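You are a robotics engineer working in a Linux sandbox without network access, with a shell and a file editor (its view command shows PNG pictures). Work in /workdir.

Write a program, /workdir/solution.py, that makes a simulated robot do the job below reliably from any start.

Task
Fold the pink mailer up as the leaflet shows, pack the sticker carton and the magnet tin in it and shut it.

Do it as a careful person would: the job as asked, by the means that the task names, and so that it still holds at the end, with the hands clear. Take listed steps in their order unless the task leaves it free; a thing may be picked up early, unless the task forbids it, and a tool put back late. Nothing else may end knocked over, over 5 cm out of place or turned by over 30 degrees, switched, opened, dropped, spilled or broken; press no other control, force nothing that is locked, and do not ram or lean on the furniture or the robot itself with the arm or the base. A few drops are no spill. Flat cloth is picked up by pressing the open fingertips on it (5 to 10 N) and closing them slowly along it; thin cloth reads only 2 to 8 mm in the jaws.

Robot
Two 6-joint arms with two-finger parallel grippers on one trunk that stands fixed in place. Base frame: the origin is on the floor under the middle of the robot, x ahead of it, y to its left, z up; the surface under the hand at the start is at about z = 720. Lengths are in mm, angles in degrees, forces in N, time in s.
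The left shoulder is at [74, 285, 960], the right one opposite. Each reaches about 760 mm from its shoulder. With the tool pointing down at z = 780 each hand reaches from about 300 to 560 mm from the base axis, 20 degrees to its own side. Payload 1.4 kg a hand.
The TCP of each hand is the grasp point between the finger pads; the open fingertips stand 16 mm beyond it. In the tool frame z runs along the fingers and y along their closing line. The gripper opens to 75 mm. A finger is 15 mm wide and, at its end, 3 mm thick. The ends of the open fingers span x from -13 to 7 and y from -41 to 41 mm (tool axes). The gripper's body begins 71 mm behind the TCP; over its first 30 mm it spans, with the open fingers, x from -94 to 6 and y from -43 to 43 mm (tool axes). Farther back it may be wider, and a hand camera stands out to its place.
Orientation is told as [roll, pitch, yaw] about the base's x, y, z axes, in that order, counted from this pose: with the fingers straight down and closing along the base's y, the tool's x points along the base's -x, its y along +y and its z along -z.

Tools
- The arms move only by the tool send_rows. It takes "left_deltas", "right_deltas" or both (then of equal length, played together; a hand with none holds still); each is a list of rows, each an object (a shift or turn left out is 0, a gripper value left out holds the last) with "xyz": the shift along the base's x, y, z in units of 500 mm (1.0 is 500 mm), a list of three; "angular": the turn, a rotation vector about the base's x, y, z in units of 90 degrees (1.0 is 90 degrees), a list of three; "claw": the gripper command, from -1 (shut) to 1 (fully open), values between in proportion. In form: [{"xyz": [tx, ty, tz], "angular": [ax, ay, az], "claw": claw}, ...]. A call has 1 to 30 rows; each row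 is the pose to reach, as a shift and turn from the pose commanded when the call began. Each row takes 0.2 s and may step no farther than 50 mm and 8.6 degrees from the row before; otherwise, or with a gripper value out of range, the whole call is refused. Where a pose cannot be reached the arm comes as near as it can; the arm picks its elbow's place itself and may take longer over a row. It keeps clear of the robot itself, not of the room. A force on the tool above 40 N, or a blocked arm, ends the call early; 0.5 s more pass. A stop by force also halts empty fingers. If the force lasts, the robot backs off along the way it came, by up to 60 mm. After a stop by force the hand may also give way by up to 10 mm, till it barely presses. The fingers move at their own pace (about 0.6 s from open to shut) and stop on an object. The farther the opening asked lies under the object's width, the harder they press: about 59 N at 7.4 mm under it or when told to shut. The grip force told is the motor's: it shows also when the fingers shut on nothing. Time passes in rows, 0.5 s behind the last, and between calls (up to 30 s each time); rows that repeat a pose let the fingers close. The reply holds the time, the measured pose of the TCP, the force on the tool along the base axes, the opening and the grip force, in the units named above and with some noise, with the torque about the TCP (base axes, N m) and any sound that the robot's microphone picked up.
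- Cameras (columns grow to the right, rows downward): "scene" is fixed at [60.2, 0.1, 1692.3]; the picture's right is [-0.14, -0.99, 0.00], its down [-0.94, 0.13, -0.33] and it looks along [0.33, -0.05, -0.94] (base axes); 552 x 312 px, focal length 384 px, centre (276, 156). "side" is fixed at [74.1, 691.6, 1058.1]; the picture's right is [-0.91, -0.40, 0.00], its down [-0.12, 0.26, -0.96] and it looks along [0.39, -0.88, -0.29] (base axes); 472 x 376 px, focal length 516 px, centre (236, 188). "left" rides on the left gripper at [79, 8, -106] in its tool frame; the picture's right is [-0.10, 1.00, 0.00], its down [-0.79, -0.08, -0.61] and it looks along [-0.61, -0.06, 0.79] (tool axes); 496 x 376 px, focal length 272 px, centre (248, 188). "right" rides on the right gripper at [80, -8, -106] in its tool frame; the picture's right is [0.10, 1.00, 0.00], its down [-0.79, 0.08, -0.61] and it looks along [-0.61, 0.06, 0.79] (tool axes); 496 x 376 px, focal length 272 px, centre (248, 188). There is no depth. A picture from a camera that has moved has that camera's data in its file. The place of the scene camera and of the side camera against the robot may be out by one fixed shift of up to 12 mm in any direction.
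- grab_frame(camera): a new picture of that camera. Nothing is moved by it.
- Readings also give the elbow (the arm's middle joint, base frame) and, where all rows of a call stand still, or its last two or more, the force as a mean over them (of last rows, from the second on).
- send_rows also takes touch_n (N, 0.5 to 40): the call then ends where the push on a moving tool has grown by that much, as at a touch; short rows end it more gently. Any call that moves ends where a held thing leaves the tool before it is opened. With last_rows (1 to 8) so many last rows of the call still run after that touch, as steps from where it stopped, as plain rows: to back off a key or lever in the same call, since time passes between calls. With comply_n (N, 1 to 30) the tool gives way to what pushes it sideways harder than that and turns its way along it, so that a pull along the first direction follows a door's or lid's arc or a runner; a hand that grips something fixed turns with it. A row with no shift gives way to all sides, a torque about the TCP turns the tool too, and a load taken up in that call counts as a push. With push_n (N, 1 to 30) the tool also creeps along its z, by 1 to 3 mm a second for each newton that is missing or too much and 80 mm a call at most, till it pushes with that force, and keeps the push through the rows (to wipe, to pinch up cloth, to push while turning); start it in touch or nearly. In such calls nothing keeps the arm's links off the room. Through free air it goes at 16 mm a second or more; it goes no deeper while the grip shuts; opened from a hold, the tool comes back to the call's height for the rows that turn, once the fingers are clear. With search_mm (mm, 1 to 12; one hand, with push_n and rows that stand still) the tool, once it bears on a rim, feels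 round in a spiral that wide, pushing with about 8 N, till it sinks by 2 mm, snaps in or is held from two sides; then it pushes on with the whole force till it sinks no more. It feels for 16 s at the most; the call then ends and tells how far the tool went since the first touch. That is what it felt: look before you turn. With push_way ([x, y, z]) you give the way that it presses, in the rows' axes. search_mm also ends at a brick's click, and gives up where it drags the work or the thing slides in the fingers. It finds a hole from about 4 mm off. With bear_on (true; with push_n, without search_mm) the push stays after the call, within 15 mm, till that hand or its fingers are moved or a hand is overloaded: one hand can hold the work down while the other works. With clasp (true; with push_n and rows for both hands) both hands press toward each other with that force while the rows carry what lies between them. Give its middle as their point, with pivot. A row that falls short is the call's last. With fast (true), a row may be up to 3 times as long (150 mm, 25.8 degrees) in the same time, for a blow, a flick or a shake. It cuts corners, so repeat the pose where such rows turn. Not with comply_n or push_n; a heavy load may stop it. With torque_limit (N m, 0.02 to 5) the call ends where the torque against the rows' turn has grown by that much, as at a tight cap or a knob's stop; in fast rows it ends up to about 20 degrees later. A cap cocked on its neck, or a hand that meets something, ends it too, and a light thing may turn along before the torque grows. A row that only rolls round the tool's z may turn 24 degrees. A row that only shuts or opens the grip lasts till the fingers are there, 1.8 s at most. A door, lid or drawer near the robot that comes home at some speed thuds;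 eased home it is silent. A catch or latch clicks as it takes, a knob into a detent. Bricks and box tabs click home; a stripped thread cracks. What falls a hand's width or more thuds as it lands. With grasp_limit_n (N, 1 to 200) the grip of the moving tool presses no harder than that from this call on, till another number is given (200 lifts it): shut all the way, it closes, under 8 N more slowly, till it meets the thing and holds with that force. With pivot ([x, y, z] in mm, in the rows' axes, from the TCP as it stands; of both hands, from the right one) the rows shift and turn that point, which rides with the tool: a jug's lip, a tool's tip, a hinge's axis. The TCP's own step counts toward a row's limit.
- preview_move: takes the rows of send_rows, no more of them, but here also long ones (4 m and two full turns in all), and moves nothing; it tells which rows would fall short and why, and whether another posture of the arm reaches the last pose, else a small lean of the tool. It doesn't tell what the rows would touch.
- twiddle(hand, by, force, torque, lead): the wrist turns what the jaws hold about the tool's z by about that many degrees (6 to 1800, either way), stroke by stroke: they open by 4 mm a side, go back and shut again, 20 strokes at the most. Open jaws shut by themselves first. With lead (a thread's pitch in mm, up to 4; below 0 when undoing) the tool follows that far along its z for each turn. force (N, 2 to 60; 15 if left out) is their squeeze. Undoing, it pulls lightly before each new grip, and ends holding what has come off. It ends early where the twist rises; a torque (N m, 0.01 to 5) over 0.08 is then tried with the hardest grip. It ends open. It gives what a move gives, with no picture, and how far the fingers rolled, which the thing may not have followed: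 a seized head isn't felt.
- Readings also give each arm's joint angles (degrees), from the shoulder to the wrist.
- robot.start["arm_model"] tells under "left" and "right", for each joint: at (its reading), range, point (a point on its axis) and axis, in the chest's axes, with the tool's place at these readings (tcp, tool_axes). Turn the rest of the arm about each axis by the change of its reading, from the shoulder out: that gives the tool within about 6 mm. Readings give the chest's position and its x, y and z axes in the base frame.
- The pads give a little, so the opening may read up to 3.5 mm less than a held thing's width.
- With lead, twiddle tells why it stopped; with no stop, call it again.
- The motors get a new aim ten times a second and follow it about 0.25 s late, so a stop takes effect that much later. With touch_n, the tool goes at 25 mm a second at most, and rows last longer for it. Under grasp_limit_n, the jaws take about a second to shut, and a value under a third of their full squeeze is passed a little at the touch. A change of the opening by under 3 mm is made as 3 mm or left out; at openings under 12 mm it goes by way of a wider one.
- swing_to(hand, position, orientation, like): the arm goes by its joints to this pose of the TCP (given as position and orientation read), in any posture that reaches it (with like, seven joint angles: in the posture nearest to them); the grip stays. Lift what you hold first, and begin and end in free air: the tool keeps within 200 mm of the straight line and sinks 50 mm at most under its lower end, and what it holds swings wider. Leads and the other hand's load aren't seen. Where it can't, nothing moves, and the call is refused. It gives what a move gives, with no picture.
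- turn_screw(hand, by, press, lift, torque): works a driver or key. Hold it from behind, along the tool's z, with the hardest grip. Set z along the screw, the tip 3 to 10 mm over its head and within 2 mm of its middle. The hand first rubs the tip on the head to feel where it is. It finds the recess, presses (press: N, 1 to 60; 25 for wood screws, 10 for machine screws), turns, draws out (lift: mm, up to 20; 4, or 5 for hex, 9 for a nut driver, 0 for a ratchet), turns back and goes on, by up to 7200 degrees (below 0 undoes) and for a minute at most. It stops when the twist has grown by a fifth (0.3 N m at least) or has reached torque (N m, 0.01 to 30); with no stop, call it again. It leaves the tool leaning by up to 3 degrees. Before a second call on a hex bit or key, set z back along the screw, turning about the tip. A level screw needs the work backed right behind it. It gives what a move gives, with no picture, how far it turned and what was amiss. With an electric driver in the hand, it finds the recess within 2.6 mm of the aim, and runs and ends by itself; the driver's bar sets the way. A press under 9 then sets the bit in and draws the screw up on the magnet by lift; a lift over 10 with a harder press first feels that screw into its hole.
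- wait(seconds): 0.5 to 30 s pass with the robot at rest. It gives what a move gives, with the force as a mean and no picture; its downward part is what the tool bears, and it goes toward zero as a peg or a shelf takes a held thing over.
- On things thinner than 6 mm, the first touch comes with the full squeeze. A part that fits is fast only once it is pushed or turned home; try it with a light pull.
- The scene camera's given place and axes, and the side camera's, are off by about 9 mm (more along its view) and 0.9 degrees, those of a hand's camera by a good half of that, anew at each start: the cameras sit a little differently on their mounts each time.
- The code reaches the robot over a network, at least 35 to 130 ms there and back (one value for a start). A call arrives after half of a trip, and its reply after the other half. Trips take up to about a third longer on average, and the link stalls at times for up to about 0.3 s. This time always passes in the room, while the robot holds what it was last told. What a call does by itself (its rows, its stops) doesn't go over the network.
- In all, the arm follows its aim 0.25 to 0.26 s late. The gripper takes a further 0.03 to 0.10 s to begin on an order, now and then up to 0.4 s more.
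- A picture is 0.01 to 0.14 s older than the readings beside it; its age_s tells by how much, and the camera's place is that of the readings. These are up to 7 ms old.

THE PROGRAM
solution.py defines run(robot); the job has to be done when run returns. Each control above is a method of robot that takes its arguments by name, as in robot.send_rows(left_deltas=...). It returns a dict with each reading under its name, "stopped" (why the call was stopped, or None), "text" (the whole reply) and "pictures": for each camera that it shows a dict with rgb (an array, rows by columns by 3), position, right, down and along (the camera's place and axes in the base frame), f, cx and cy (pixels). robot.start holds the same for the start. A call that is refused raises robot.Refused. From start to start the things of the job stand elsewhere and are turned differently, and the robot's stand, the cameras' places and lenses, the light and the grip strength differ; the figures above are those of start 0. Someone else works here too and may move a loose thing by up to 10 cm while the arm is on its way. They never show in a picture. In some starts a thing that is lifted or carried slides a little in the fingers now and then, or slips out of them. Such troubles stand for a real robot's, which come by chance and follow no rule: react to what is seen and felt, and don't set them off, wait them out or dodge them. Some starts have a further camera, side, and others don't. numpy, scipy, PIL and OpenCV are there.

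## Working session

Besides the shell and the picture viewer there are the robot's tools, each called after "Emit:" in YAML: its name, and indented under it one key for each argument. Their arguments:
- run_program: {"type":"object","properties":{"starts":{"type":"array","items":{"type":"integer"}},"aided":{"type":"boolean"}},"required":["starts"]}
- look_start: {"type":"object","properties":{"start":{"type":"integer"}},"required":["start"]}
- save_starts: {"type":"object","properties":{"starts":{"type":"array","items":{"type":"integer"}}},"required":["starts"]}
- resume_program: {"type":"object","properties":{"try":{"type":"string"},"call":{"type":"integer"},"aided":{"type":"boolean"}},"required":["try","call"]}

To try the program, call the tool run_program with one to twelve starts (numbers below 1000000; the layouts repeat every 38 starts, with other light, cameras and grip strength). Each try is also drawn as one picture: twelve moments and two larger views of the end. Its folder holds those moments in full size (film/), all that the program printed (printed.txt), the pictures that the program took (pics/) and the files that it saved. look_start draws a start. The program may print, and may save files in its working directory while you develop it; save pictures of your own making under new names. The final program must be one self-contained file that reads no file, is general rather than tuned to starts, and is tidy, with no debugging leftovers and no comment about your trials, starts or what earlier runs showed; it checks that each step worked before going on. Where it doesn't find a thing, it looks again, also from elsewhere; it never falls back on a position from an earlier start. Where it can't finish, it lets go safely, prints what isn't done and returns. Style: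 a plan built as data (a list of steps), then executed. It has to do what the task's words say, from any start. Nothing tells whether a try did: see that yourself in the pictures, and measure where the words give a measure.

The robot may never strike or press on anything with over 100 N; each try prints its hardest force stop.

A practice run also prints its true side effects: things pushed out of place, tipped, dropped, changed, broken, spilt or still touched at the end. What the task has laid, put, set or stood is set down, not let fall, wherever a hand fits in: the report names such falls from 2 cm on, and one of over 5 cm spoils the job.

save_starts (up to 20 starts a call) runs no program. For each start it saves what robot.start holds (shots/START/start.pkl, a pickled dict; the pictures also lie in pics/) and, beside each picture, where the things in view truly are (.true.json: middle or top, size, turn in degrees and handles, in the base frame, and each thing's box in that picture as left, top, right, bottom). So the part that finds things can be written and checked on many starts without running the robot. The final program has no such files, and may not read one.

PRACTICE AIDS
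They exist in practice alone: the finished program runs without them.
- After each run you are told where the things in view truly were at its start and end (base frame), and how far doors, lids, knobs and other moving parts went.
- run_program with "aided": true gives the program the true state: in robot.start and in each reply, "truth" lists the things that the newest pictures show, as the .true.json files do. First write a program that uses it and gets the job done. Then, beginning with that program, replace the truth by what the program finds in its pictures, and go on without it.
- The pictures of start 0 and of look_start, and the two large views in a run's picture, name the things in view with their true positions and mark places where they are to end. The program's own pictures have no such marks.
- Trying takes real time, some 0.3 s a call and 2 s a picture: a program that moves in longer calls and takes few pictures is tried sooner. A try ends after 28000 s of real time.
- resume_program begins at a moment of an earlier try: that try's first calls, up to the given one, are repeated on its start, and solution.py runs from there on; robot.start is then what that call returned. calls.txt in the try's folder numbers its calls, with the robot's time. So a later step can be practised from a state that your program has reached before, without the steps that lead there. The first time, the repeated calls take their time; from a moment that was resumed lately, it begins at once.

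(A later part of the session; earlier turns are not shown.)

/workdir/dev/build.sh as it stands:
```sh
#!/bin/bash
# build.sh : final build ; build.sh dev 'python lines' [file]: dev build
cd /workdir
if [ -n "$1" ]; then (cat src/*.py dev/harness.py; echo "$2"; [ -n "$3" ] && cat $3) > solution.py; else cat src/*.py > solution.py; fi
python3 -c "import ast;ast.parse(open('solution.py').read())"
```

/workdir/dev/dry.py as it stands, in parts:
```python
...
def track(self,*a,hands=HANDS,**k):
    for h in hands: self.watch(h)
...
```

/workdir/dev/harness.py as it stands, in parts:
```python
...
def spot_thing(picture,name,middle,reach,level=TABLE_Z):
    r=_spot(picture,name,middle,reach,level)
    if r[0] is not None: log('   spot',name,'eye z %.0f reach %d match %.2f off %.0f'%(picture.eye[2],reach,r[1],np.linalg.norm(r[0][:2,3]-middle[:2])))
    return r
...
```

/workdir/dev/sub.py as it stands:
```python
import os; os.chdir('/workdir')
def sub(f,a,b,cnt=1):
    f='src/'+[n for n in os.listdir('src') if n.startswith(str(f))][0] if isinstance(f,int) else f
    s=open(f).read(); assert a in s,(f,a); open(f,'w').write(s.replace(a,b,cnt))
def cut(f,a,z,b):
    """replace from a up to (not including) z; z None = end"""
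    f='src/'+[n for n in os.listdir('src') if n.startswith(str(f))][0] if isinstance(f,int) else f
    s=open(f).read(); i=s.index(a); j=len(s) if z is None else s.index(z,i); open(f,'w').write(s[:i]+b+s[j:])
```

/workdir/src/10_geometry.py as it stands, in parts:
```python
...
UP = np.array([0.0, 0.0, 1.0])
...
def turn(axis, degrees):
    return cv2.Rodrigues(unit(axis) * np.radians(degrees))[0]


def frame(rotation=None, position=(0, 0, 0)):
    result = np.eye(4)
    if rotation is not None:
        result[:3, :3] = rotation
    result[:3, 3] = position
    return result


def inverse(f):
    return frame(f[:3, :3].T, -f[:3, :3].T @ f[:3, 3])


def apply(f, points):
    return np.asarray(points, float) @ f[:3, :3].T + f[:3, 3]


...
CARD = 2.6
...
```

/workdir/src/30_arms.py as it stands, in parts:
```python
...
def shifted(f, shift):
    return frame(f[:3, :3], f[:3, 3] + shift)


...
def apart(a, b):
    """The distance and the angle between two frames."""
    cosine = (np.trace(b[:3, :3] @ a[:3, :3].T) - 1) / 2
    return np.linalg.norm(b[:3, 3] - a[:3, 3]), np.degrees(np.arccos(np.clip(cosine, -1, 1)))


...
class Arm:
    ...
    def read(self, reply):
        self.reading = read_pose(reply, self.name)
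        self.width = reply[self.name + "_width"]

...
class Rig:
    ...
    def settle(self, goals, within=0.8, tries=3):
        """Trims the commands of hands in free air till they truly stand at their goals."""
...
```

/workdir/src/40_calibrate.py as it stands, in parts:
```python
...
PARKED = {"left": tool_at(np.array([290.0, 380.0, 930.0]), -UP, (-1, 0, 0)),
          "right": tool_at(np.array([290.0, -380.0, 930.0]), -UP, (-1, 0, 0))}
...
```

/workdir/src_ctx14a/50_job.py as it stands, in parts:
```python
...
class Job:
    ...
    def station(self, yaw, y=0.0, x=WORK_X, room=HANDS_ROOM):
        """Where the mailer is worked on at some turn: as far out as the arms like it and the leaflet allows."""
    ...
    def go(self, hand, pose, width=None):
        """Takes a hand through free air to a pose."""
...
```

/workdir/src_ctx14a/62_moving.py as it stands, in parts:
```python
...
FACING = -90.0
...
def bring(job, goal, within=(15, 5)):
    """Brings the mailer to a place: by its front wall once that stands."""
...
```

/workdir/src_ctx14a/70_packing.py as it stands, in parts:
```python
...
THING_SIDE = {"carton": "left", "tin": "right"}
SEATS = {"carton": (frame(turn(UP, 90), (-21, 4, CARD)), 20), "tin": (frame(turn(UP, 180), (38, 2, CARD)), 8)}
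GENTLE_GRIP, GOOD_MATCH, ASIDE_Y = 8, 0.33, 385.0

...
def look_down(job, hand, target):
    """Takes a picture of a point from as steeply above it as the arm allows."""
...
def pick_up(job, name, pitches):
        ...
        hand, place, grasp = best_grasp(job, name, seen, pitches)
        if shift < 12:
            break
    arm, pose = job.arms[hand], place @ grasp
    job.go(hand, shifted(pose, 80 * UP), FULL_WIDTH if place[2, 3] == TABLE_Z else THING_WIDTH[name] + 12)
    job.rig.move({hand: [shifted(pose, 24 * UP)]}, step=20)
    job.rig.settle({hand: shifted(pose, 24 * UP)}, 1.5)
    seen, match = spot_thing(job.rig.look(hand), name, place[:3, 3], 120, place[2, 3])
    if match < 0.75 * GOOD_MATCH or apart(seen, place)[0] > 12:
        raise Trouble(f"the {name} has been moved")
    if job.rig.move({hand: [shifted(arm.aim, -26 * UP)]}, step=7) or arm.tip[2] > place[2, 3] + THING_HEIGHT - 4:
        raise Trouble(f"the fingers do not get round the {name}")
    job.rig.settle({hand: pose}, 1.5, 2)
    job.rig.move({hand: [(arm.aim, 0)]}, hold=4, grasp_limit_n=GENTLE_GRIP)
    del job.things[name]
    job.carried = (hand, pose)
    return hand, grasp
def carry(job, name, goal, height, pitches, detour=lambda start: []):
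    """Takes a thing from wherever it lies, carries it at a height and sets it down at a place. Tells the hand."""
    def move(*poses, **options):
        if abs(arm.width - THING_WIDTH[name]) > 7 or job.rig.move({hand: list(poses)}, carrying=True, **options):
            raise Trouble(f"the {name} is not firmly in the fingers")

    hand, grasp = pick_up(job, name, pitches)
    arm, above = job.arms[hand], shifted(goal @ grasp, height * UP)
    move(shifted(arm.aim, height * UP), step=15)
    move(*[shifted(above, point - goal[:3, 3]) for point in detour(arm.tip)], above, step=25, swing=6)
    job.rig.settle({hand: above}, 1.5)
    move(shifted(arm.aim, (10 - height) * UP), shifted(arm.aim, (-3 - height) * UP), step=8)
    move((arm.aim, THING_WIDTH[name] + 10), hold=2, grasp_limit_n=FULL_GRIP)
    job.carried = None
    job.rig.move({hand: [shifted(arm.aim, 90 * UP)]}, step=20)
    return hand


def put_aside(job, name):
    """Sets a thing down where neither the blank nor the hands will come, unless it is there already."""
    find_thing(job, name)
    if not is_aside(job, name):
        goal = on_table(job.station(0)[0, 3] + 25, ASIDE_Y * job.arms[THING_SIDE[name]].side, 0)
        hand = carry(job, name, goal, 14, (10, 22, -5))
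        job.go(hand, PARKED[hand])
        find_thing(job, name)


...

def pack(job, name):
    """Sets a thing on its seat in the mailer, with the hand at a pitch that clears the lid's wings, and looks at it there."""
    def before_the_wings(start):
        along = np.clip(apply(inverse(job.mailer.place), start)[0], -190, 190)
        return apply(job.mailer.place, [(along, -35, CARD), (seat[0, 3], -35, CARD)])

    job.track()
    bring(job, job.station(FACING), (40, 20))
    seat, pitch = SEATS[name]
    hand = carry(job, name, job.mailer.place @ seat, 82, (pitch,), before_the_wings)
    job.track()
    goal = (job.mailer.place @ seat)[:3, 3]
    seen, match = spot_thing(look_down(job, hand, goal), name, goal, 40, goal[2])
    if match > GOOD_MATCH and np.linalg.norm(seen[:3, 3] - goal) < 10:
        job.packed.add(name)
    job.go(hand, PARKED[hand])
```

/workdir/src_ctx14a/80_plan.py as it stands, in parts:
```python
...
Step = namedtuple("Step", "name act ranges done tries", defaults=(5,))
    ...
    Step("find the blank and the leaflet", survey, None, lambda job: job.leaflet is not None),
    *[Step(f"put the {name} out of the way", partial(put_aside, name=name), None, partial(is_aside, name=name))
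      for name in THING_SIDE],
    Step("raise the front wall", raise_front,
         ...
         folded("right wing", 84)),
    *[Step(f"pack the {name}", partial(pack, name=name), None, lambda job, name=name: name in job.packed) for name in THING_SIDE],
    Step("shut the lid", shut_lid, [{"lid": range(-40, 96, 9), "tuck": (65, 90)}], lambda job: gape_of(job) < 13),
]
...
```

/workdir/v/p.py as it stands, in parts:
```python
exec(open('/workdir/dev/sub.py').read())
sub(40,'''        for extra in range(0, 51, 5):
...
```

```bash
cd /workdir; for r in runs/07[5-8]_start*; do grep -B3 "PRINT.*has been moved" $r/log.txt | grep spot | tail -2 | sed "s/^/${r#runs\/} /"; done; echo; grep -h "spot.*eye z 8[3-6]" runs/07[5-8]_start*/log.txt | awk '{print $2,$9,$11}' | sort -k1,1 -k2,2n | awk '{a[$1]=a[$1]" "$2"/"$3} END{for(k in a) print k,a[k]}'; grep -c "left the tool" runs/07[5-8]_start*/log.txt | grep -v ":0"
```

```text
075_start24    spot carton eye z 837 reach 120 match -0.55 off 74
077_start44    spot tin eye z 917 reach 120 match 0.86 off 8
077_start44    spot tin eye z 860 reach 120 match -0.67 off 45
077_start49    spot carton eye z 837 reach 120 match 0.60 off 74
078_start56    spot carton eye z 860 reach 120 match 0.49 off 48
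078_start57    spot carton eye z 838 reach 120 match 0.53 off 90
078_start59    spot carton eye z 901 reach 120 match 0.69 off 3
078_start59    spot carton eye z 844 reach 120 match 0.19 off 1
078_start68    spot carton eye z 903 reach 120 match 0.74 off 4
078_start68    spot carton eye z 845 reach 120 match 0.07 off 52

tin  -0.67/45 0.59/3 0.61/2 0.63/1 0.63/1 0.63/2 0.64/1 0.64/2 0.64/3 0.65/1 0.65/2 0.66/1 0.67/0 0.69/1 0.69/1 0.69/1 0.69/1 0.69/1 0.69/1 0.70/1 0.70/1 0.70/2 0.70/2 0.70/3 0.71/1 0.71/1 0.71/2 0.72/0 0.72/1 0.72/1 0.72/1 0.72/2 0.72/3 0.73/1 0.73/2 0.73/2 0.73/2 0.74/0 0.74/1 0.74/1 0.74/1 0.74/2 0.74/2 0.75/1 0.75/1 0.75/2 0.75/2 0.77/0 0.78/3 0.80/1 0.82/1
carton  -0.55/74 0.07/52 0.18/1 0.19/1 0.38/0 0.44/5 0.45/5 0.46/3 0.46/4 0.46/4 0.48/3 0.49/48 0.50/4 0.53/0 0.53/1 0.53/1 0.53/2 0.53/3 0.53/4 0.53/90 0.54/2 0.54/4 0.55/2 0.55/3 0.55/5 0.56/1 0.57/5 0.58/2 0.58/3 0.59/1 0.59/3 0.60/2 0.60/2 0.60/3 0.60/6 0.60/74 0.61/4 0.62/1 0.62/1 0.62/2 0.62/2 0.63/1 0.63/2 0.63/2 0.63/3 0.63/3 0.64/1 0.64/1 0.64/11 0.64/2 0.64/2 0.65/1 0.65/1 0.65/1 0.65/2 0.65/3 0.66/1 0.66/1 0.66/1 0.67/1 0.67/2 0.67/2 0.68/1 0.69/2 0.70/1 0.70/1 0.71/0 0.71/1 0.71/1 0.72/0 0.73/1 0.73/1 0.73/1 0.74/0 0.74/0 0.75/0 0.75/1 0.78/1 0.79/2
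runs/075_start29/log.txt:1
runs/077_start43/log.txt:2
runs/078_start58/log.txt:1
runs/078_start59/log.txt:2
runs/078_start66/log.txt:1
runs/078_start68/log.txt:2
```

```bash
cd /workdir; python3 - <<'E'
exec(open('dev/sub.py').read())
sub(70,'''SEATS = {"carton": (frame(turn(UP, 90), (-21, 4, CARD)), 20), "tin": (frame(turn(UP, 180), (38, 2, CARD)), 8)}
''','''# Where a thing is set in the mailer, the hand's pitch there, and the least and most x and y at which its middle may lie.
Seat = namedtuple("Seat", "place pitch least most")
SEATS = {"carton": Seat(frame(turn(UP, 90), (-23, -1, CARD)), 20, (-50, -9), (-12, 26)),
         "tin": Seat(frame(turn(UP, 180), (44, 1, CARD)), 8, (28, -18), (56, 34))}
''')
sub(70,"if match < 0.75 * GOOD_MATCH or apart(seen, place)[0] > 12:","if match <= 0 or apart(seen, place)[0] > 12:")
sub(70,'''    job.rig.settle({hand: above}, 1.5)
    move(shifted(arm.aim, (10 - height) * UP), shifted(arm.aim, (-3 - height) * UP), step=8)
''','''    for rise, lower in itertools.pairwise((height, min(height, 24), -3)):
        job.rig.settle({hand: shifted(goal @ grasp, rise * UP)}, 1.5)
        move(shifted(arm.aim, (lower - rise) * UP), step=7)
''')
cut(70,'def pack(job, name):',None,'''def pack(job, name):
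    """Sets a thing on its seat in the mailer, coming in clear of the lid's wings, and looks at it there."""
    def before_the_wings(start):
        along = np.clip(apply(inverse(job.mailer.place), start)[0], -190, 190)
        return apply(job.mailer.place, [(along, -35, CARD), (seat.place[0, 3], -35, CARD)])

    seat = SEATS[name]
    job.track()
    bring(job, job.station(FACING), (40, 20))
    hand = carry(job, name, job.mailer.place @ seat.place, 82, (seat.pitch,), before_the_wings)
    job.track()
    goal = (job.mailer.place @ seat.place)[:3, 3]
    seen, match = spot_thing(look_down(job, hand, goal), name, goal, 40, goal[2])
    if match > GOOD_MATCH:
        middle = (inverse(job.mailer.place) @ seen)[:2, 3]
        if np.all((seat.least < middle) & (middle < seat.most)):
            job.packed.add(name)
    job.go(hand, PARKED[hand])
''')
sub(80,'''partial(put_aside, name=name), None, partial(is_aside, name=name))
''','''partial(put_aside, name=name), None, partial(is_aside, name=name), 8)
''')
sub(80,'''    *[Step(f"pack the {name}", partial(pack, name=name), None, lambda job, name=name: name in job.packed) for name in THING_SIDE],
''','''    *[Step(f"pack the {name}", partial(pack, name=name), None, lambda job, name=name: name in job.packed, 8)
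      for name in THING_SIDE],
''')
E
python3 --version; sed -n '/^def carry/,/^def put_aside/p' src/70_packing.py; python3 dev/dry.py 1 3 8 20
```

```text
Python 3.13.15
def carry(job, name, goal, height, pitches, detour=lambda start: []):
    """Takes a thing from wherever it lies, carries it at a height and sets it down at a place. Tells the hand."""
    def move(*poses, **options):
        if abs(arm.width - THING_WIDTH[name]) > 7 or job.rig.move({hand: list(poses)}, carrying=True, **options):
            raise Trouble(f"the {name} is not firmly in the fingers")

    hand, grasp = pick_up(job, name, pitches)
    arm, above = job.arms[hand], shifted(goal @ grasp, height * UP)
    move(shifted(arm.aim, height * UP), step=15)
    move(*[shifted(above, point - goal[:3, 3]) for point in detour(arm.tip)], above, step=25, swing=6)
    for rise, lower in itertools.pairwise((height, min(height, 24), -3)):
        job.rig.settle({hand: shifted(goal @ grasp, rise * UP)}, 1.5)
        move(shifted(arm.aim, (lower - rise) * UP), step=7)
    move((arm.aim, THING_WIDTH[name] + 10), hold=2, grasp_limit_n=FULL_GRIP)
    job.carried = None
    job.rig.move({hand: [shifted(arm.aim, 90 * UP)]}, step=20)
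    return hand


def put_aside(job, name):
1 t=806 calls 502 x 403.0 403.0 beam ight ears in:fold_ears/bring/set_at/take_front 5; beam ight ears in:fold_ears 8; beam ight ears in:fold_ears/fold_ear 0
3 t=812 calls 510 x 408.0 408.0 
8 t=808 calls 502 x 408.0 408.0 
20 t=793 calls 492 x 408.0 408.0 beam e front wall:raise_front/lay_crosswise/bring/slide_blank/drag 5
```

```bash
cd /workdir; python3 - <<'E'
exec(open('dev/sub.py').read())
sub(70,'def carry(job, name, goal, height, pitches,','def carry(job, name, goal, heights, pitches,')
sub(70,'"""Takes a thing from wherever it lies, carries it at a height and sets it down at a place. Tells the hand."""','"""Takes a thing from wherever it lies and sets it down at a place, steadying it at some heights. Tells the hand."""')
sub(70,'''    arm, above = job.arms[hand], shifted(goal @ grasp, height * UP)
    move(shifted(arm.aim, height * UP), step=15)''','''    arm, above = job.arms[hand], shifted(goal @ grasp, heights[0] * UP)
    move(shifted(arm.aim, heights[0] * UP), step=15)''')
sub(70,'''    for rise, lower in itertools.pairwise((height, min(height, 24), -3)):
        job.rig.settle({hand: shifted(goal @ grasp, rise * UP)}, 1.5)
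        move(shifted(arm.aim, (lower - rise) * UP), step=7)
''','''    for height, lower in zip(heights, [*heights[1:], -3]):
        job.rig.settle({hand: shifted(goal @ grasp, height * UP)}, 1.5)
        move(shifted(arm.aim, (lower - height) * UP), step=7)
''')
sub(70,'goal, 14, (10, 22, -5))','goal, (14,), (10, 22, -5))')
sub(70,'seat.place, 82, (seat.pitch,)','seat.place, (82, 24), (seat.pitch,)')
E
python3 dev/dry.py 3; dev/build.sh dev 'CHEAT=False'; grep -h "checkpoint.*step 12" runs/078_start5[89]/log.txt runs/078_start54/log.txt
```

```text
3 t=810 calls 508 x 408.0 408.0 
== checkpoint 689 step 12 pack the carton t=996.9
== checkpoint 636 step 12 pack the carton t=928.1
== checkpoint 673 step 12 retry t=977.0
== checkpoint 699 step 12 retry t=1009.2
== checkpoint 729 step 12 retry t=1044.2
== checkpoint 751 step 12 retry t=1068.5
== checkpoint 585 step 12 pack the carton t=875.1
```

```bash
cd /workdir; dev/build.sh; rm -rf src_ctx14a; cp -r src src_ctx14a; head -12 solution.py; tail -12 solution.py
```

```text
"""Folds the pink mailer as its leaflet shows, packs the sticker carton and the magnet tin in it and shuts it.

The mailer is followed as a model of hinged panels that is fitted to the pictures. The arms are soft, so a force is
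applied by aiming beyond a pose, and is felt as the lag of the joints. PLAN, at the end, lists the steps.
"""
import contextlib
import itertools
import re
from collections import namedtuple
from functools import partial

import cv2
    return seen and step.done(job)


def run(robot):
    job = Job(robot)
    for number, step in enumerate(PLAN):
        if not carry_out(job, step):
            print("Not done:", "; ".join(step.name for step in PLAN[number:]))
            break
    else:
        print("The mailer is folded, packed and shut.")
    let_go(job)
```

Emit:
run_program:
  starts: [100,103,106,109,112,115,118,123,127,131,134,135]
  aided: false

```text
start 100: the program ran to its end; ended at 1088 s after 733 calls; force stops 0; side effects: none; picture: runs/079_start100/film.png
truly, at the start (base frame, mm): pink mailer middle [320.0, -9.0, 721.0], turned -87.0 degrees; sticker carton middle [391.0, 304.0, 728.0], turned 54.0 degrees; pink mailer inside top [324.0, -9.0, 723.0], turned -87.0 degrees; magnet tin middle [417.0, -287.0, 728.0], turned 41.0 degrees; pink mailer left outer wall middle [314.0, 114.0, 721.0], turned to -0.0 degrees (shut 90.0, open 0.0); pink mailer left wall top middle [312.0, 147.0, 721.0], turned to 0.0 degrees (shut 90.0, open 0.0); pink mailer left inner wall middle [310.0, 179.0, 721.0], turned to 0.0 degrees (shut 90.0, open 0.0); pink mailer left back ear middle [399.0, 110.0, 721.0], turned to 0.0 degrees (shut 90.0, open 0.0); pink mailer left front ear middle [230.0, 101.0, 721.0], turned to -0.0 degrees (shut 90.0, open 0.0); pink mailer back wall middle [406.0, -5.0, 721.0], turned to -0.0 degrees (shut 90.0, open 0.0); pink mailer front wall middle [235.0, -14.0, 721.0], turned to 0.0 degrees (shut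 90.0, open 0.0); pink mailer left lid wing middle [486.0, 103.0, 721.0], turned to 0.0 degrees (shut 90.0, open 0.0); pink mailer lid middle [490.0, 0.0, 721.0], turned to -0.0 degrees (shut 90.0, open 0.0); pink mailer right outer wall middle [327.0, -132.0, 721.0], turned to -0.0 degrees (shut 90.0, open 0.0); pink mailer right back ear middle [411.0, -119.0, 721.0], turned to 0.0 degrees (shut 90.0, open 0.0); pink mailer right front ear middle [242.0, -128.0, 721.0], turned to -0.0 degrees (shut 90.0, open 0.0)
truly, at the end (base frame, mm): pink mailer middle [411.0, -10.0, 721.0], turned -115.0 degrees; sticker carton middle [420.0, 8.0, 731.0], turned -25.0 degrees; pink mailer inside top [415.0, -12.0, 723.0], turned -115.0 degrees; magnet tin middle [394.0, -48.0, 731.0], turned 106.0 degrees; pink mailer right wall top middle [373.0, -92.0, 781.0], turned to 88.2 degrees (shut 90.0, open 0.0); pink mailer right outer wall middle [371.0, -95.0, 751.0], turned to 89.5 degrees (shut 90.0, open 0.0); pink mailer right back ear middle [401.0, -105.0, 749.0], turned to 89.5 degrees (shut 90.0, open 0.0); pink mailer right inner wall middle [374.0, -89.0, 752.0], turned to 91.1 degrees (shut 90.0, open 0.0); pink mailer right lid wing middle [377.0, -84.0, 757.0], turned to 92.3 degrees (shut 90.0, open 0.0); pink mailer right front ear middle [344.0, -78.0, 750.0], turned to 89.5 degrees (shut 90.0, open 0.0); pink mailer left front ear middle [420.0, 85.0, 750.0], turned to 89.5 degrees (shut 90.0, open 0.0); pink mailer left wall top middle [449.0, 71.0, 780.0], turned to 93.5 degrees (shut 90.0, open 0.0); pink mailer left outer wall middle [451.0, 74.0, 751.0], turned to 89.5 degrees (shut 90.0, open 0.0); pink mailer left inner wall middle [448.0, 68.0, 751.0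], turned to 85.7 degrees (shut 90.0, open 0.0); pink mailer left lid wing middle [446.0, 63.0, 757.0], turned to 90.4 degrees (shut 90.0, open 0.0); pink mailer front wall middle [360.0, 14.0, 751.0], turned to 89.5 degrees (shut 90.0, open 0.0)
truly, parts that move: pink mailer left outer wall turns from 90 (shut) to 0 (open) degrees: -0 at the start, -0.1 to 90.4 on the way, 89.5 at the end; pink mailer left wall top turns from 90 (shut) to 0 (open) degrees: 0 at the start, 0 to 99.4 on the way, 93.5 at the end; pink mailer left inner wall turns from 90 (shut) to 0 (open) degrees: 0 at the start, 0 to 109.3 on the way, 85.7 at the end; pink mailer left back ear turns from 90 (shut) to 0 (open) degrees: 0 at the start, -77.6 to 157.4 on the way, 89.5 at the end; pink mailer left front ear turns from 90 (shut) to 0 (open) degrees: -0 at the start, -78.9 to 163.4 on the way, 89.5 at the end; pink mailer back wall turns from 90 (shut) to 0 (open) degrees: -0 at the start, -0 to 161 on the way, 90.9 at the end; pink mailer front wall turns from 90 (shut) to 0 (open) degrees: 0 at the start, 0 to 161.5 on the way, 89.5 at the end; pink mailer left lid wing turns from 90 (shut) to 0 (open) degrees: 0 at the start, -2.5 to 171.5 on the way, 90.4 at the end
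The mailer is folded, packed and shut.

start 103: the program ran to its end; ended at 1071 s after 719 calls; force stops 0; side effects: none; picture: runs/079_start103/film.png
truly, at the start (base frame, mm): pink mailer middle [460.0, -35.0, 721.0], turned -48.0 degrees; sticker carton middle [495.0, 257.0, 728.0], turned -29.0 degrees; pink mailer inside top [463.0, -32.0, 723.0], turned -48.0 degrees; magnet tin middle [429.0, -382.0, 728.0], turned 173.0 degrees; pink mailer left inner wall middle [334.0, 105.0, 721.0], turned to 0.0 degrees (shut 90.0, open 0.0); pink mailer left wall top middle [355.0, 81.0, 721.0], turned to 0.0 degrees (shut 90.0, open 0.0); pink mailer front wall middle [397.0, -92.0, 721.0], turned to 0.0 degrees (shut 90.0, open 0.0); pink mailer left outer wall middle [378.0, 56.0, 721.0], turned to -0.0 degrees (shut 90.0, open 0.0); pink mailer right front ear middle [474.0, -177.0, 721.0], turned to -0.0 degrees (shut 90.0, open 0.0); pink mailer left front ear middle [320.0, -7.0, 721.0], turned to -0.0 degrees (shut 90.0, open 0.0); pink mailer left back ear middle [446.0, 107.0, 721.0], turned to 0.0 degrees (shut 90.0, open 0.0); pink mailer right outer wall middle [543.0, -126.0, 721.0], turned to -0.0 degrees (shut 90.0, open 0.0); pink mailer left lid wing middle [517.0, 157.0, 721.0], turned to 0.0 degrees (shut 90.0, open 0.0); pink mailer right wall top middle [565.0, -150.0, 721.0], turned to 0.0 degrees (shut 90.0, open 0.0); pink mailer back wall middle [524.0, 23.0, 721.0], turned to -0.0 degrees (shut 90.0, open 0.0); pink mailer right inner wall middle [586.0, -174.0, 721.0], turned to 0.0 degrees (shut 90.0, open 0.0)
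truly, at the end (base frame, mm): pink mailer middle [406.0, -12.0, 721.0], turned -116.0 degrees; sticker carton middle [418.0, 11.0, 731.0], turned -27.0 degrees; pink mailer inside top [409.0, -14.0, 723.0], turned -116.0 degrees; magnet tin middle [391.0, -48.0, 731.0], turned -124.0 degrees; pink mailer right wall top middle [366.0, -93.0, 781.0], turned to 89.7 degrees (shut 90.0, open 0.0); pink mailer right outer wall middle [365.0, -96.0, 751.0], turned to 89.5 degrees (shut 90.0, open 0.0); pink mailer right back ear middle [394.0, -107.0, 749.0], turned to 89.5 degrees (shut 90.0, open 0.0); pink mailer right inner wall middle [368.0, -90.0, 752.0], turned to 89.6 degrees (shut 90.0, open 0.0); pink mailer right lid wing middle [371.0, -86.0, 756.0], turned to 90.7 degrees (shut 90.0, open 0.0); pink mailer right front ear middle [338.0, -79.0, 750.0], turned to 89.5 degrees (shut 90.0, open 0.0); pink mailer left front ear middle [417.0, 83.0, 750.0], turned to 89.5 degrees (shut 90.0, open 0.0); pink mailer left wall top middle [445.0, 69.0, 780.0], turned to 92.9 degrees (shut 90.0, open 0.0); pink mailer left outer wall middle [447.0, 72.0, 751.0], turned to 89.5 degrees (shut 90.0, open 0.0); pink mailer left inner wall middle [444.0, 66.0, 751.0], turned to 86.4 degrees (shut 90.0, open 0.0); pink mailer left lid wing middle [442.0, 61.0, 757.0], turned to 90.7 degrees (shut 90.0, open 0.0); pink mailer lid middle [406.0, -12.0, 778.0], turned to 91.3 degrees (shut 90.0, open 0.0)
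truly, parts that move: pink mailer left inner wall turns from 90 (shut) to 0 (open) degrees: 0 at the start, 0 to 106 on the way, 86.4 at the end; pink mailer left wall top turns from 90 (shut) to 0 (open) degrees: 0 at the start, 0 to 98.6 on the way, 92.9 at the end; pink mailer front wall turns from 90 (shut) to 0 (open) degrees: 0 at the start, 0 to 161.5 on the way, 89.3 at the end; pink mailer left outer wall turns from 90 (shut) to 0 (open) degrees: -0 at the start, -0 to 90.4 on the way, 89.5 at the end; pink mailer right front ear turns from 90 (shut) to 0 (open) degrees: -0 at the start, -78.9 to 168.4 on the way, 89.5 at the end; pink mailer left front ear turns from 90 (shut) to 0 (open) degrees: -0 at the start, -78.9 to 171.9 on the way, 89.5 at the end; pink mailer left back ear turns from 90 (shut) to 0 (open) degrees: 0 at the start, -68.1 to 164.9 on the way, 89.5 at the end; pink mailer right outer wall turns from 90 (shut) to 0 (open) degrees: -0 at the start, -0 to 90.4 on the way, 89.5 at the end
The mailer is folded, packed and shut.

start 106: the program ran to its end; ended at 1101 s after 764 calls; force stops 0; side effects: none; picture: runs/079_start106/film.png
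truly, at the start (base frame, mm): pink mailer middle [308.0, -44.0, 721.0], turned -108.0 degrees; sticker carton middle [359.0, 353.0, 728.0], turned 152.0 degrees; pink mailer inside top [312.0, -45.0, 723.0], turned -108.0 degrees; magnet tin middle [350.0, -331.0, 728.0], turned -78.0 degrees; pink mailer right back ear middle [352.0, -180.0, 721.0], turned to 0.0 degrees (shut 90.0, open 0.0); pink mailer left inner wall middle [367.0, 135.0, 721.0], turned to 0.0 degrees (shut 90.0, open 0.0); pink mailer left wall top middle [357.0, 104.0, 721.0], turned to 0.0 degrees (shut 90.0, open 0.0); pink mailer right lid wing middle [438.0, -196.0, 721.0], turned to 0.0 degrees (shut 90.0, open 0.0); pink mailer left outer wall middle [347.0, 73.0, 721.0], turned to -0.0 degrees (shut 90.0, open 0.0); pink mailer right outer wall middle [269.0, -161.0, 721.0], turned to -0.0 degrees (shut 90.0, open 0.0); pink mailer right wall top middle [259.0, -192.0, 721.0], turned to 0.0 degrees (shut 90.0, open 0.0); pink mailer back wall middle [390.0, -71.0, 721.0], turned to -0.0 degrees (shut 90.0, open 0.0); pink mailer right inner wall middle [249.0, -222.0, 721.0], turned to 0.0 degrees (shut 90.0, open 0.0); pink mailer left front ear middle [264.0, 92.0, 721.0], turned to -0.0 degrees (shut 90.0, open 0.0); pink mailer left back ear middle [425.0, 38.0, 721.0], turned to 0.0 degrees (shut 90.0, open 0.0); pink mailer lid middle [470.0, -98.0, 721.0], turned to -0.0 degrees (shut 90.0, open 0.0)
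truly, at the end (base frame, mm): pink mailer middle [412.0, -13.0, 721.0], turned -115.0 degrees; sticker carton middle [424.0, 6.0, 731.0], turned 155.0 degrees; pink mailer inside top [415.0, -15.0, 723.0], turned -115.0 degrees; magnet tin middle [398.0, -52.0, 731.0], turned -14.0 degrees; pink mailer right wall top middle [374.0, -95.0, 780.0], turned to 90.6 degrees (shut 90.0, open 0.0); pink mailer right outer wall middle [373.0, -98.0, 751.0], turned to 89.5 degrees (shut 90.0, open 0.0); pink mailer right back ear middle [402.0, -108.0, 749.0], turned to 89.5 degrees (shut 90.0, open 0.0); pink mailer right inner wall middle [376.0, -92.0, 751.0], turned to 88.7 degrees (shut 90.0, open 0.0); pink mailer right lid wing middle [378.0, -88.0, 756.0], turned to 91.1 degrees (shut 90.0, open 0.0); pink mailer left front ear middle [420.0, 82.0, 750.0], turned to 89.5 degrees (shut 90.0, open 0.0); pink mailer left wall top middle [449.0, 69.0, 780.0], turned to 93.6 degrees (shut 90.0, open 0.0); pink mailer left outer wall middle [450.0, 72.0, 751.0], turned to 89.5 degrees (shut 90.0, open 0.0); pink mailer left inner wall middle [448.0, 65.0, 751.0], turned to 85.7 degrees (shut 90.0, open 0.0); pink mailer left lid wing middle [446.0, 61.0, 757.0], turned to 90.7 degrees (shut 90.0, open 0.0); pink mailer left back ear middle [477.0, 56.0, 749.0], turned to 89.5 degrees (shut 90.0, open 0.0); pink mailer lid middle [412.0, -14.0, 778.0], turned to 91.2 degrees (shut 90.0, open 0.0)
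truly, parts that move: pink mailer right back ear turns from 90 (shut) to 0 (open) degrees: 0 at the start, -78.9 to 168.5 on the way, 89.5 at the end; pink mailer left inner wall turns from 90 (shut) to 0 (open) degrees: 0 at the start, 0 to 107 on the way, 85.7 at the end; pink mailer left wall top turns from 90 (shut) to 0 (open) degrees: 0 at the start, 0 to 99.4 on the way, 93.6 at the end; pink mailer right lid wing turns from 90 (shut) to 0 (open) degrees: 0 at the start, -0.2 to 171.9 on the way, 91.1 at the end; pink mailer left outer wall turns from 90 (shut) to 0 (open) degrees: -0 at the start, -0 to 90.4 on the way, 89.5 at the end; pink mailer right outer wall turns from 90 (shut) to 0 (open) degrees: -0 at the start, -0 to 90.4 on the way, 89.5 at the end; pink mailer right wall top turns from 90 (shut) to 0 (open) degrees: 0 at the start, 0 to 98.2 on the way, 90.6 at the end; pink mailer back wall turns from 90 (shut) to 0 (open) degrees: -0 at the start, -0 to 161.4 on the way, 91.2 at the end
Trying to pack the tin: the tin has been moved
The mailer is folded, packed and shut.

start 109: the program ran to its end; ended at 1026 s after 722 calls; force stops 0; side effects: none; picture: runs/079_start109/film.png
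truly, at the start (base frame, mm): pink mailer middle [371.0, -144.0, 721.0], turned 143.0 degrees; sticker carton middle [489.0, 291.0, 728.0], turned -17.0 degrees; pink mailer inside top [369.0, -147.0, 723.0], turned 143.0 degrees; magnet tin middle [488.0, -378.0, 728.0], turned -145.0 degrees; pink mailer right front ear middle [330.0, -8.0, 721.0], turned to -0.0 degrees (shut 90.0, open 0.0); pink mailer right inner wall middle [220.0, -32.0, 721.0], turned to -0.0 degrees (shut 90.0, open 0.0); pink mailer right wall top middle [246.0, -51.0, 721.0], turned to -0.0 degrees (shut 90.0, open 0.0); pink mailer right outer wall middle [273.0, -71.0, 721.0], turned to -0.0 degrees (shut 90.0, open 0.0); pink mailer tuck flap middle [221.0, -346.0, 721.0], turned to -0.0 degrees (shut 90.0, open 0.0); pink mailer front wall middle [423.0, -75.0, 721.0], turned to 0.0 degrees (shut 90.0, open 0.0); pink mailer right back ear middle [229.0, -143.0, 721.0], turned to 0.0 degrees (shut 90.0, open 0.0); pink mailer left lid wing middle [352.0, -343.0, 721.0], turned to 0.0 degrees (shut 90.0, open 0.0); pink mailer lid middle [270.0, -281.0, 721.0], turned to -0.0 degrees (shut 90.0, open 0.0); pink mailer back wall middle [320.0, -213.0, 721.0], turned to -0.0 degrees (shut 90.0, open 0.0); pink mailer right lid wing middle [186.0, -220.0, 721.0], turned to -0.0 degrees (shut 90.0, open 0.0); pink mailer left back ear middle [413.0, -281.0, 721.0], turned to 0.0 degrees (shut 90.0, open 0.0)
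truly, at the end (base frame, mm): pink mailer middle [413.0, -7.0, 721.0], turned -115.0 degrees; sticker carton middle [428.0, 9.0, 731.0], turned -25.0 degrees; pink mailer inside top [417.0, -8.0, 723.0], turned -115.0 degrees; magnet tin middle [396.0, -47.0, 731.0], turned -80.0 degrees; pink mailer right wall top middle [375.0, -89.0, 780.0], turned to 92.9 degrees (shut 90.0, open 0.0); pink mailer right outer wall middle [374.0, -92.0, 751.0], turned to 89.5 degrees (shut 90.0, open 0.0); pink mailer right back ear middle [403.0, -102.0, 749.0], turned to 89.5 degrees (shut 90.0, open 0.0); pink mailer right inner wall middle [377.0, -85.0, 751.0], turned to 86.4 degrees (shut 90.0, open 0.0); pink mailer right lid wing middle [380.0, -80.0, 757.0], turned to 93.1 degrees (shut 90.0, open 0.0); pink mailer right front ear middle [346.0, -75.0, 750.0], turned to 89.5 degrees (shut 90.0, open 0.0); pink mailer left front ear middle [422.0, 88.0, 750.0], turned to 89.5 degrees (shut 90.0, open 0.0); pink mailer left wall top middle [451.0, 75.0, 780.0], turned to 92.9 degrees (shut 90.0, open 0.0); pink mailer left outer wall middle [452.0, 78.0, 751.0], turned to 89.5 degrees (shut 90.0, open 0.0); pink mailer left inner wall middle [449.0, 72.0, 751.0], turned to 86.4 degrees (shut 90.0, open 0.0); pink mailer left lid wing middle [448.0, 66.0, 757.0], turned to 93.2 degrees (shut 90.0, open 0.0); pink mailer left back ear middle [479.0, 62.0, 749.0], turned to 89.5 degrees (shut 90.0, open 0.0)
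truly, parts that move: pink mailer right front ear turns from 90 (shut) to 0 (open) degrees: -0 at the start, -76.1 to 169.8 on the way, 89.5 at the end; pink mailer right inner wall turns from 90 (shut) to 0 (open) degrees: -0 at the start, -0 to 103.3 on the way, 86.4 at the end; pink mailer right wall top turns from 90 (shut) to 0 (open) degrees: -0 at the start, -0 to 99.4 on the way, 92.9 at the end; pink mailer right outer wall turns from 90 (shut) to 0 (open) degrees: -0 at the start, -0 to 90.4 on the way, 89.5 at the end; pink mailer tuck flap turns from 90 (shut) to 0 (open) degrees: -0 at the start, -0 to 129.4 on the way, 88.1 at the end; pink mailer front wall turns from 90 (shut) to 0 (open) degrees: 0 at the start, 0 to 160.6 on the way, 89.5 at the end; pink mailer right back ear turns from 90 (shut) to 0 (open) degrees: 0 at the start, -78.9 to 171.1 on the way, 89.5 at the end; pink mailer left lid wing turns from 90 (shut) to 0 (open) degrees: 0 at the start, 0 to 172 on the way, 93.2 at the end
The mailer is folded, packed and shut.

start 112: the program ran to its end; ended at 1116 s after 759 calls; force stops 0; side effects: none; picture: runs/079_start112/film.png
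truly, at the start (base frame, mm): pink mailer middle [430.0, 68.0, 721.0], turned -174.0 degrees; sticker carton middle [496.0, 350.0, 728.0], turned 130.0 degrees; pink mailer inside top [430.0, 64.0, 723.0], turned -174.0 degrees; magnet tin middle [480.0, -276.0, 728.0], turned 112.0 degrees; pink mailer right front ear middle [306.0, 140.0, 721.0], turned to -0.0 degrees (shut 90.0, open 0.0); pink mailer front wall middle [420.0, 153.0, 721.0], turned to 0.0 degrees (shut 90.0, open 0.0); pink mailer right outer wall middle [307.0, 55.0, 721.0], turned to -0.0 degrees (shut 90.0, open 0.0); pink mailer right wall top middle [275.0, 51.0, 721.0], turned to -0.0 degrees (shut 90.0, open 0.0); pink mailer right inner wall middle [243.0, 48.0, 721.0], turned to -0.0 degrees (shut 90.0, open 0.0); pink mailer left front ear middle [534.0, 165.0, 721.0], turned to -0.0 degrees (shut 90.0, open 0.0); pink mailer right back ear middle [325.0, -29.0, 721.0], turned to 0.0 degrees (shut 90.0, open 0.0); pink mailer right lid wing middle [345.0, -113.0, 721.0], turned to 0.0 degrees (shut 90.0, open 0.0); pink mailer back wall middle [439.0, -18.0, 721.0], turned to -0.0 degrees (shut 90.0, open 0.0); pink mailer left outer wall middle [552.0, 82.0, 721.0], turned to -0.0 degrees (shut 90.0, open 0.0); pink mailer left wall top middle [585.0, 85.0, 721.0], turned to 0.0 degrees (shut 90.0, open 0.0); pink mailer lid middle [448.0, -101.0, 721.0], turned to -0.0 degrees (shut 90.0, open 0.0)
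truly, at the end (base frame, mm): pink mailer middle [282.0, -59.0, 721.0], turned -158.0 degrees; sticker carton middle [337.0, -56.0, 731.0], turned 112.0 degrees; pink mailer inside top [283.0, -63.0, 723.0], turned -158.0 degrees; magnet tin middle [292.0, -85.0, 731.0], turned 75.0 degrees; pink mailer lid middle [297.0, -98.0, 834.0], turned to 15.1 degrees (shut 90.0, open 0.0); pink mailer right lid wing middle [213.0, -109.0, 829.0], turned to 90.0 degrees (shut 90.0, open 0.0); pink mailer tuck flap middle [282.0, -61.0, 890.0], turned to 65.6 degrees (shut 90.0, open 0.0); pink mailer back wall middle [303.0, -111.0, 751.0], turned to 90.2 degrees (shut 90.0, open 0.0); pink mailer right back ear middle [210.0, -122.0, 750.0], turned to 89.5 degrees (shut 90.0, open 0.0); pink mailer right wall top middle [198.0, -92.0, 781.0], turned to 90.2 degrees (shut 90.0, open 0.0); pink mailer left lid wing middle [366.0, -48.0, 829.0], turned to 88.6 degrees (shut 90.0, open 0.0); pink mailer right outer wall middle [195.0, -94.0, 751.0], turned to 89.5 degrees (shut 90.0, open 0.0); pink mailer right inner wall middle [202.0, -91.0, 751.0], turned to 89.2 degrees (shut 90.0, open 0.0); pink mailer right front ear middle [187.0, -63.0, 749.0], turned to 89.5 degrees (shut 90.0, open 0.0); pink mailer left back ear middle [377.0, -55.0, 750.0], turned to 89.5 degrees (shut 90.0, open 0.0); pink mailer left wall top middle [366.0, -26.0, 780.0], turned to 93.9 degrees (shut 90.0, open 0.0)
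truly, parts that move: pink mailer right front ear turns from 90 (shut) to 0 (open) degrees: -0 at the start, -77.4 to 172 on the way, 89.5 at the end; pink mailer front wall turns from 90 (shut) to 0 (open) degrees: 0 at the start, 0 to 161 on the way, 90.9 at the end; pink mailer right outer wall turns from 90 (shut) to 0 (open) degrees: -0 at the start, -0 to 90.4 on the way, 89.5 at the end; pink mailer right wall top turns from 90 (shut) to 0 (open) degrees: -0 at the start, -0 to 98.2 on the way, 90.2 at the end; pink mailer right inner wall turns from 90 (shut) to 0 (open) degrees: -0 at the start, -0 to 108.7 on the way, 89.2 at the end; pink mailer left front ear turns from 90 (shut) to 0 (open) degrees: -0 at the start, -77.4 to 171.9 on the way, 89.5 at the end; pink mailer right back ear turns from 90 (shut) to 0 (open) degrees: 0 at the start, -77.3 to 165 on the way, 89.5 at the end; pink mailer right lid wing turns from 90 (shut) to 0 (open) degrees: 0 at the start, 0 to 171.8 on the way, 90 at the end
Trying to shut the lid: the left hand cannot reach
Trying to shut the lid: the right hand met something on its way
Trying to shut the lid: the right hand met something on its way
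Trying to shut the lid: the right hand met something on its way
Trying to shut the lid: the right hand met something on its way
Not done: shut the lid

start 115: the program ran to its end; ended at 1031 s after 724 calls; force stops 0; side effects: none; picture: runs/079_start115/film.png
truly, at the start (base frame, mm): pink mailer middle [293.0, -98.0, 721.0], turned -81.0 degrees; sticker carton middle [384.0, 206.0, 728.0], turned -19.0 degrees; pink mailer inside top [297.0, -97.0, 723.0], turned -81.0 degrees; magnet tin middle [385.0, -393.0, 728.0], turned 109.0 degrees; pink mailer left outer wall middle [273.0, 23.0, 721.0], turned to -0.0 degrees (shut 90.0, open 0.0); pink mailer left wall top middle [268.0, 56.0, 721.0], turned to 0.0 degrees (shut 90.0, open 0.0); pink mailer left inner wall middle [263.0, 88.0, 721.0], turned to 0.0 degrees (shut 90.0, open 0.0); pink mailer left back ear middle [358.0, 29.0, 721.0], turned to 0.0 degrees (shut 90.0, open 0.0); pink mailer left front ear middle [191.0, 2.0, 721.0], turned to -0.0 degrees (shut 90.0, open 0.0); pink mailer back wall middle [378.0, -84.0, 721.0], turned to -0.0 degrees (shut 90.0, open 0.0); pink mailer right wall top middle [318.0, -252.0, 721.0], turned to 0.0 degrees (shut 90.0, open 0.0); pink mailer right inner wall middle [323.0, -284.0, 721.0], turned to 0.0 degrees (shut 90.0, open 0.0); pink mailer left lid wing middle [446.0, 32.0, 721.0], turned to 0.0 degrees (shut 90.0, open 0.0); pink mailer right outer wall middle [313.0, -219.0, 721.0], turned to -0.0 degrees (shut 90.0, open 0.0); pink mailer front wall middle [209.0, -112.0, 721.0], turned to 0.0 degrees (shut 90.0, open 0.0); pink mailer right back ear middle [395.0, -198.0, 721.0], turned to 0.0 degrees (shut 90.0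, open 0.0)
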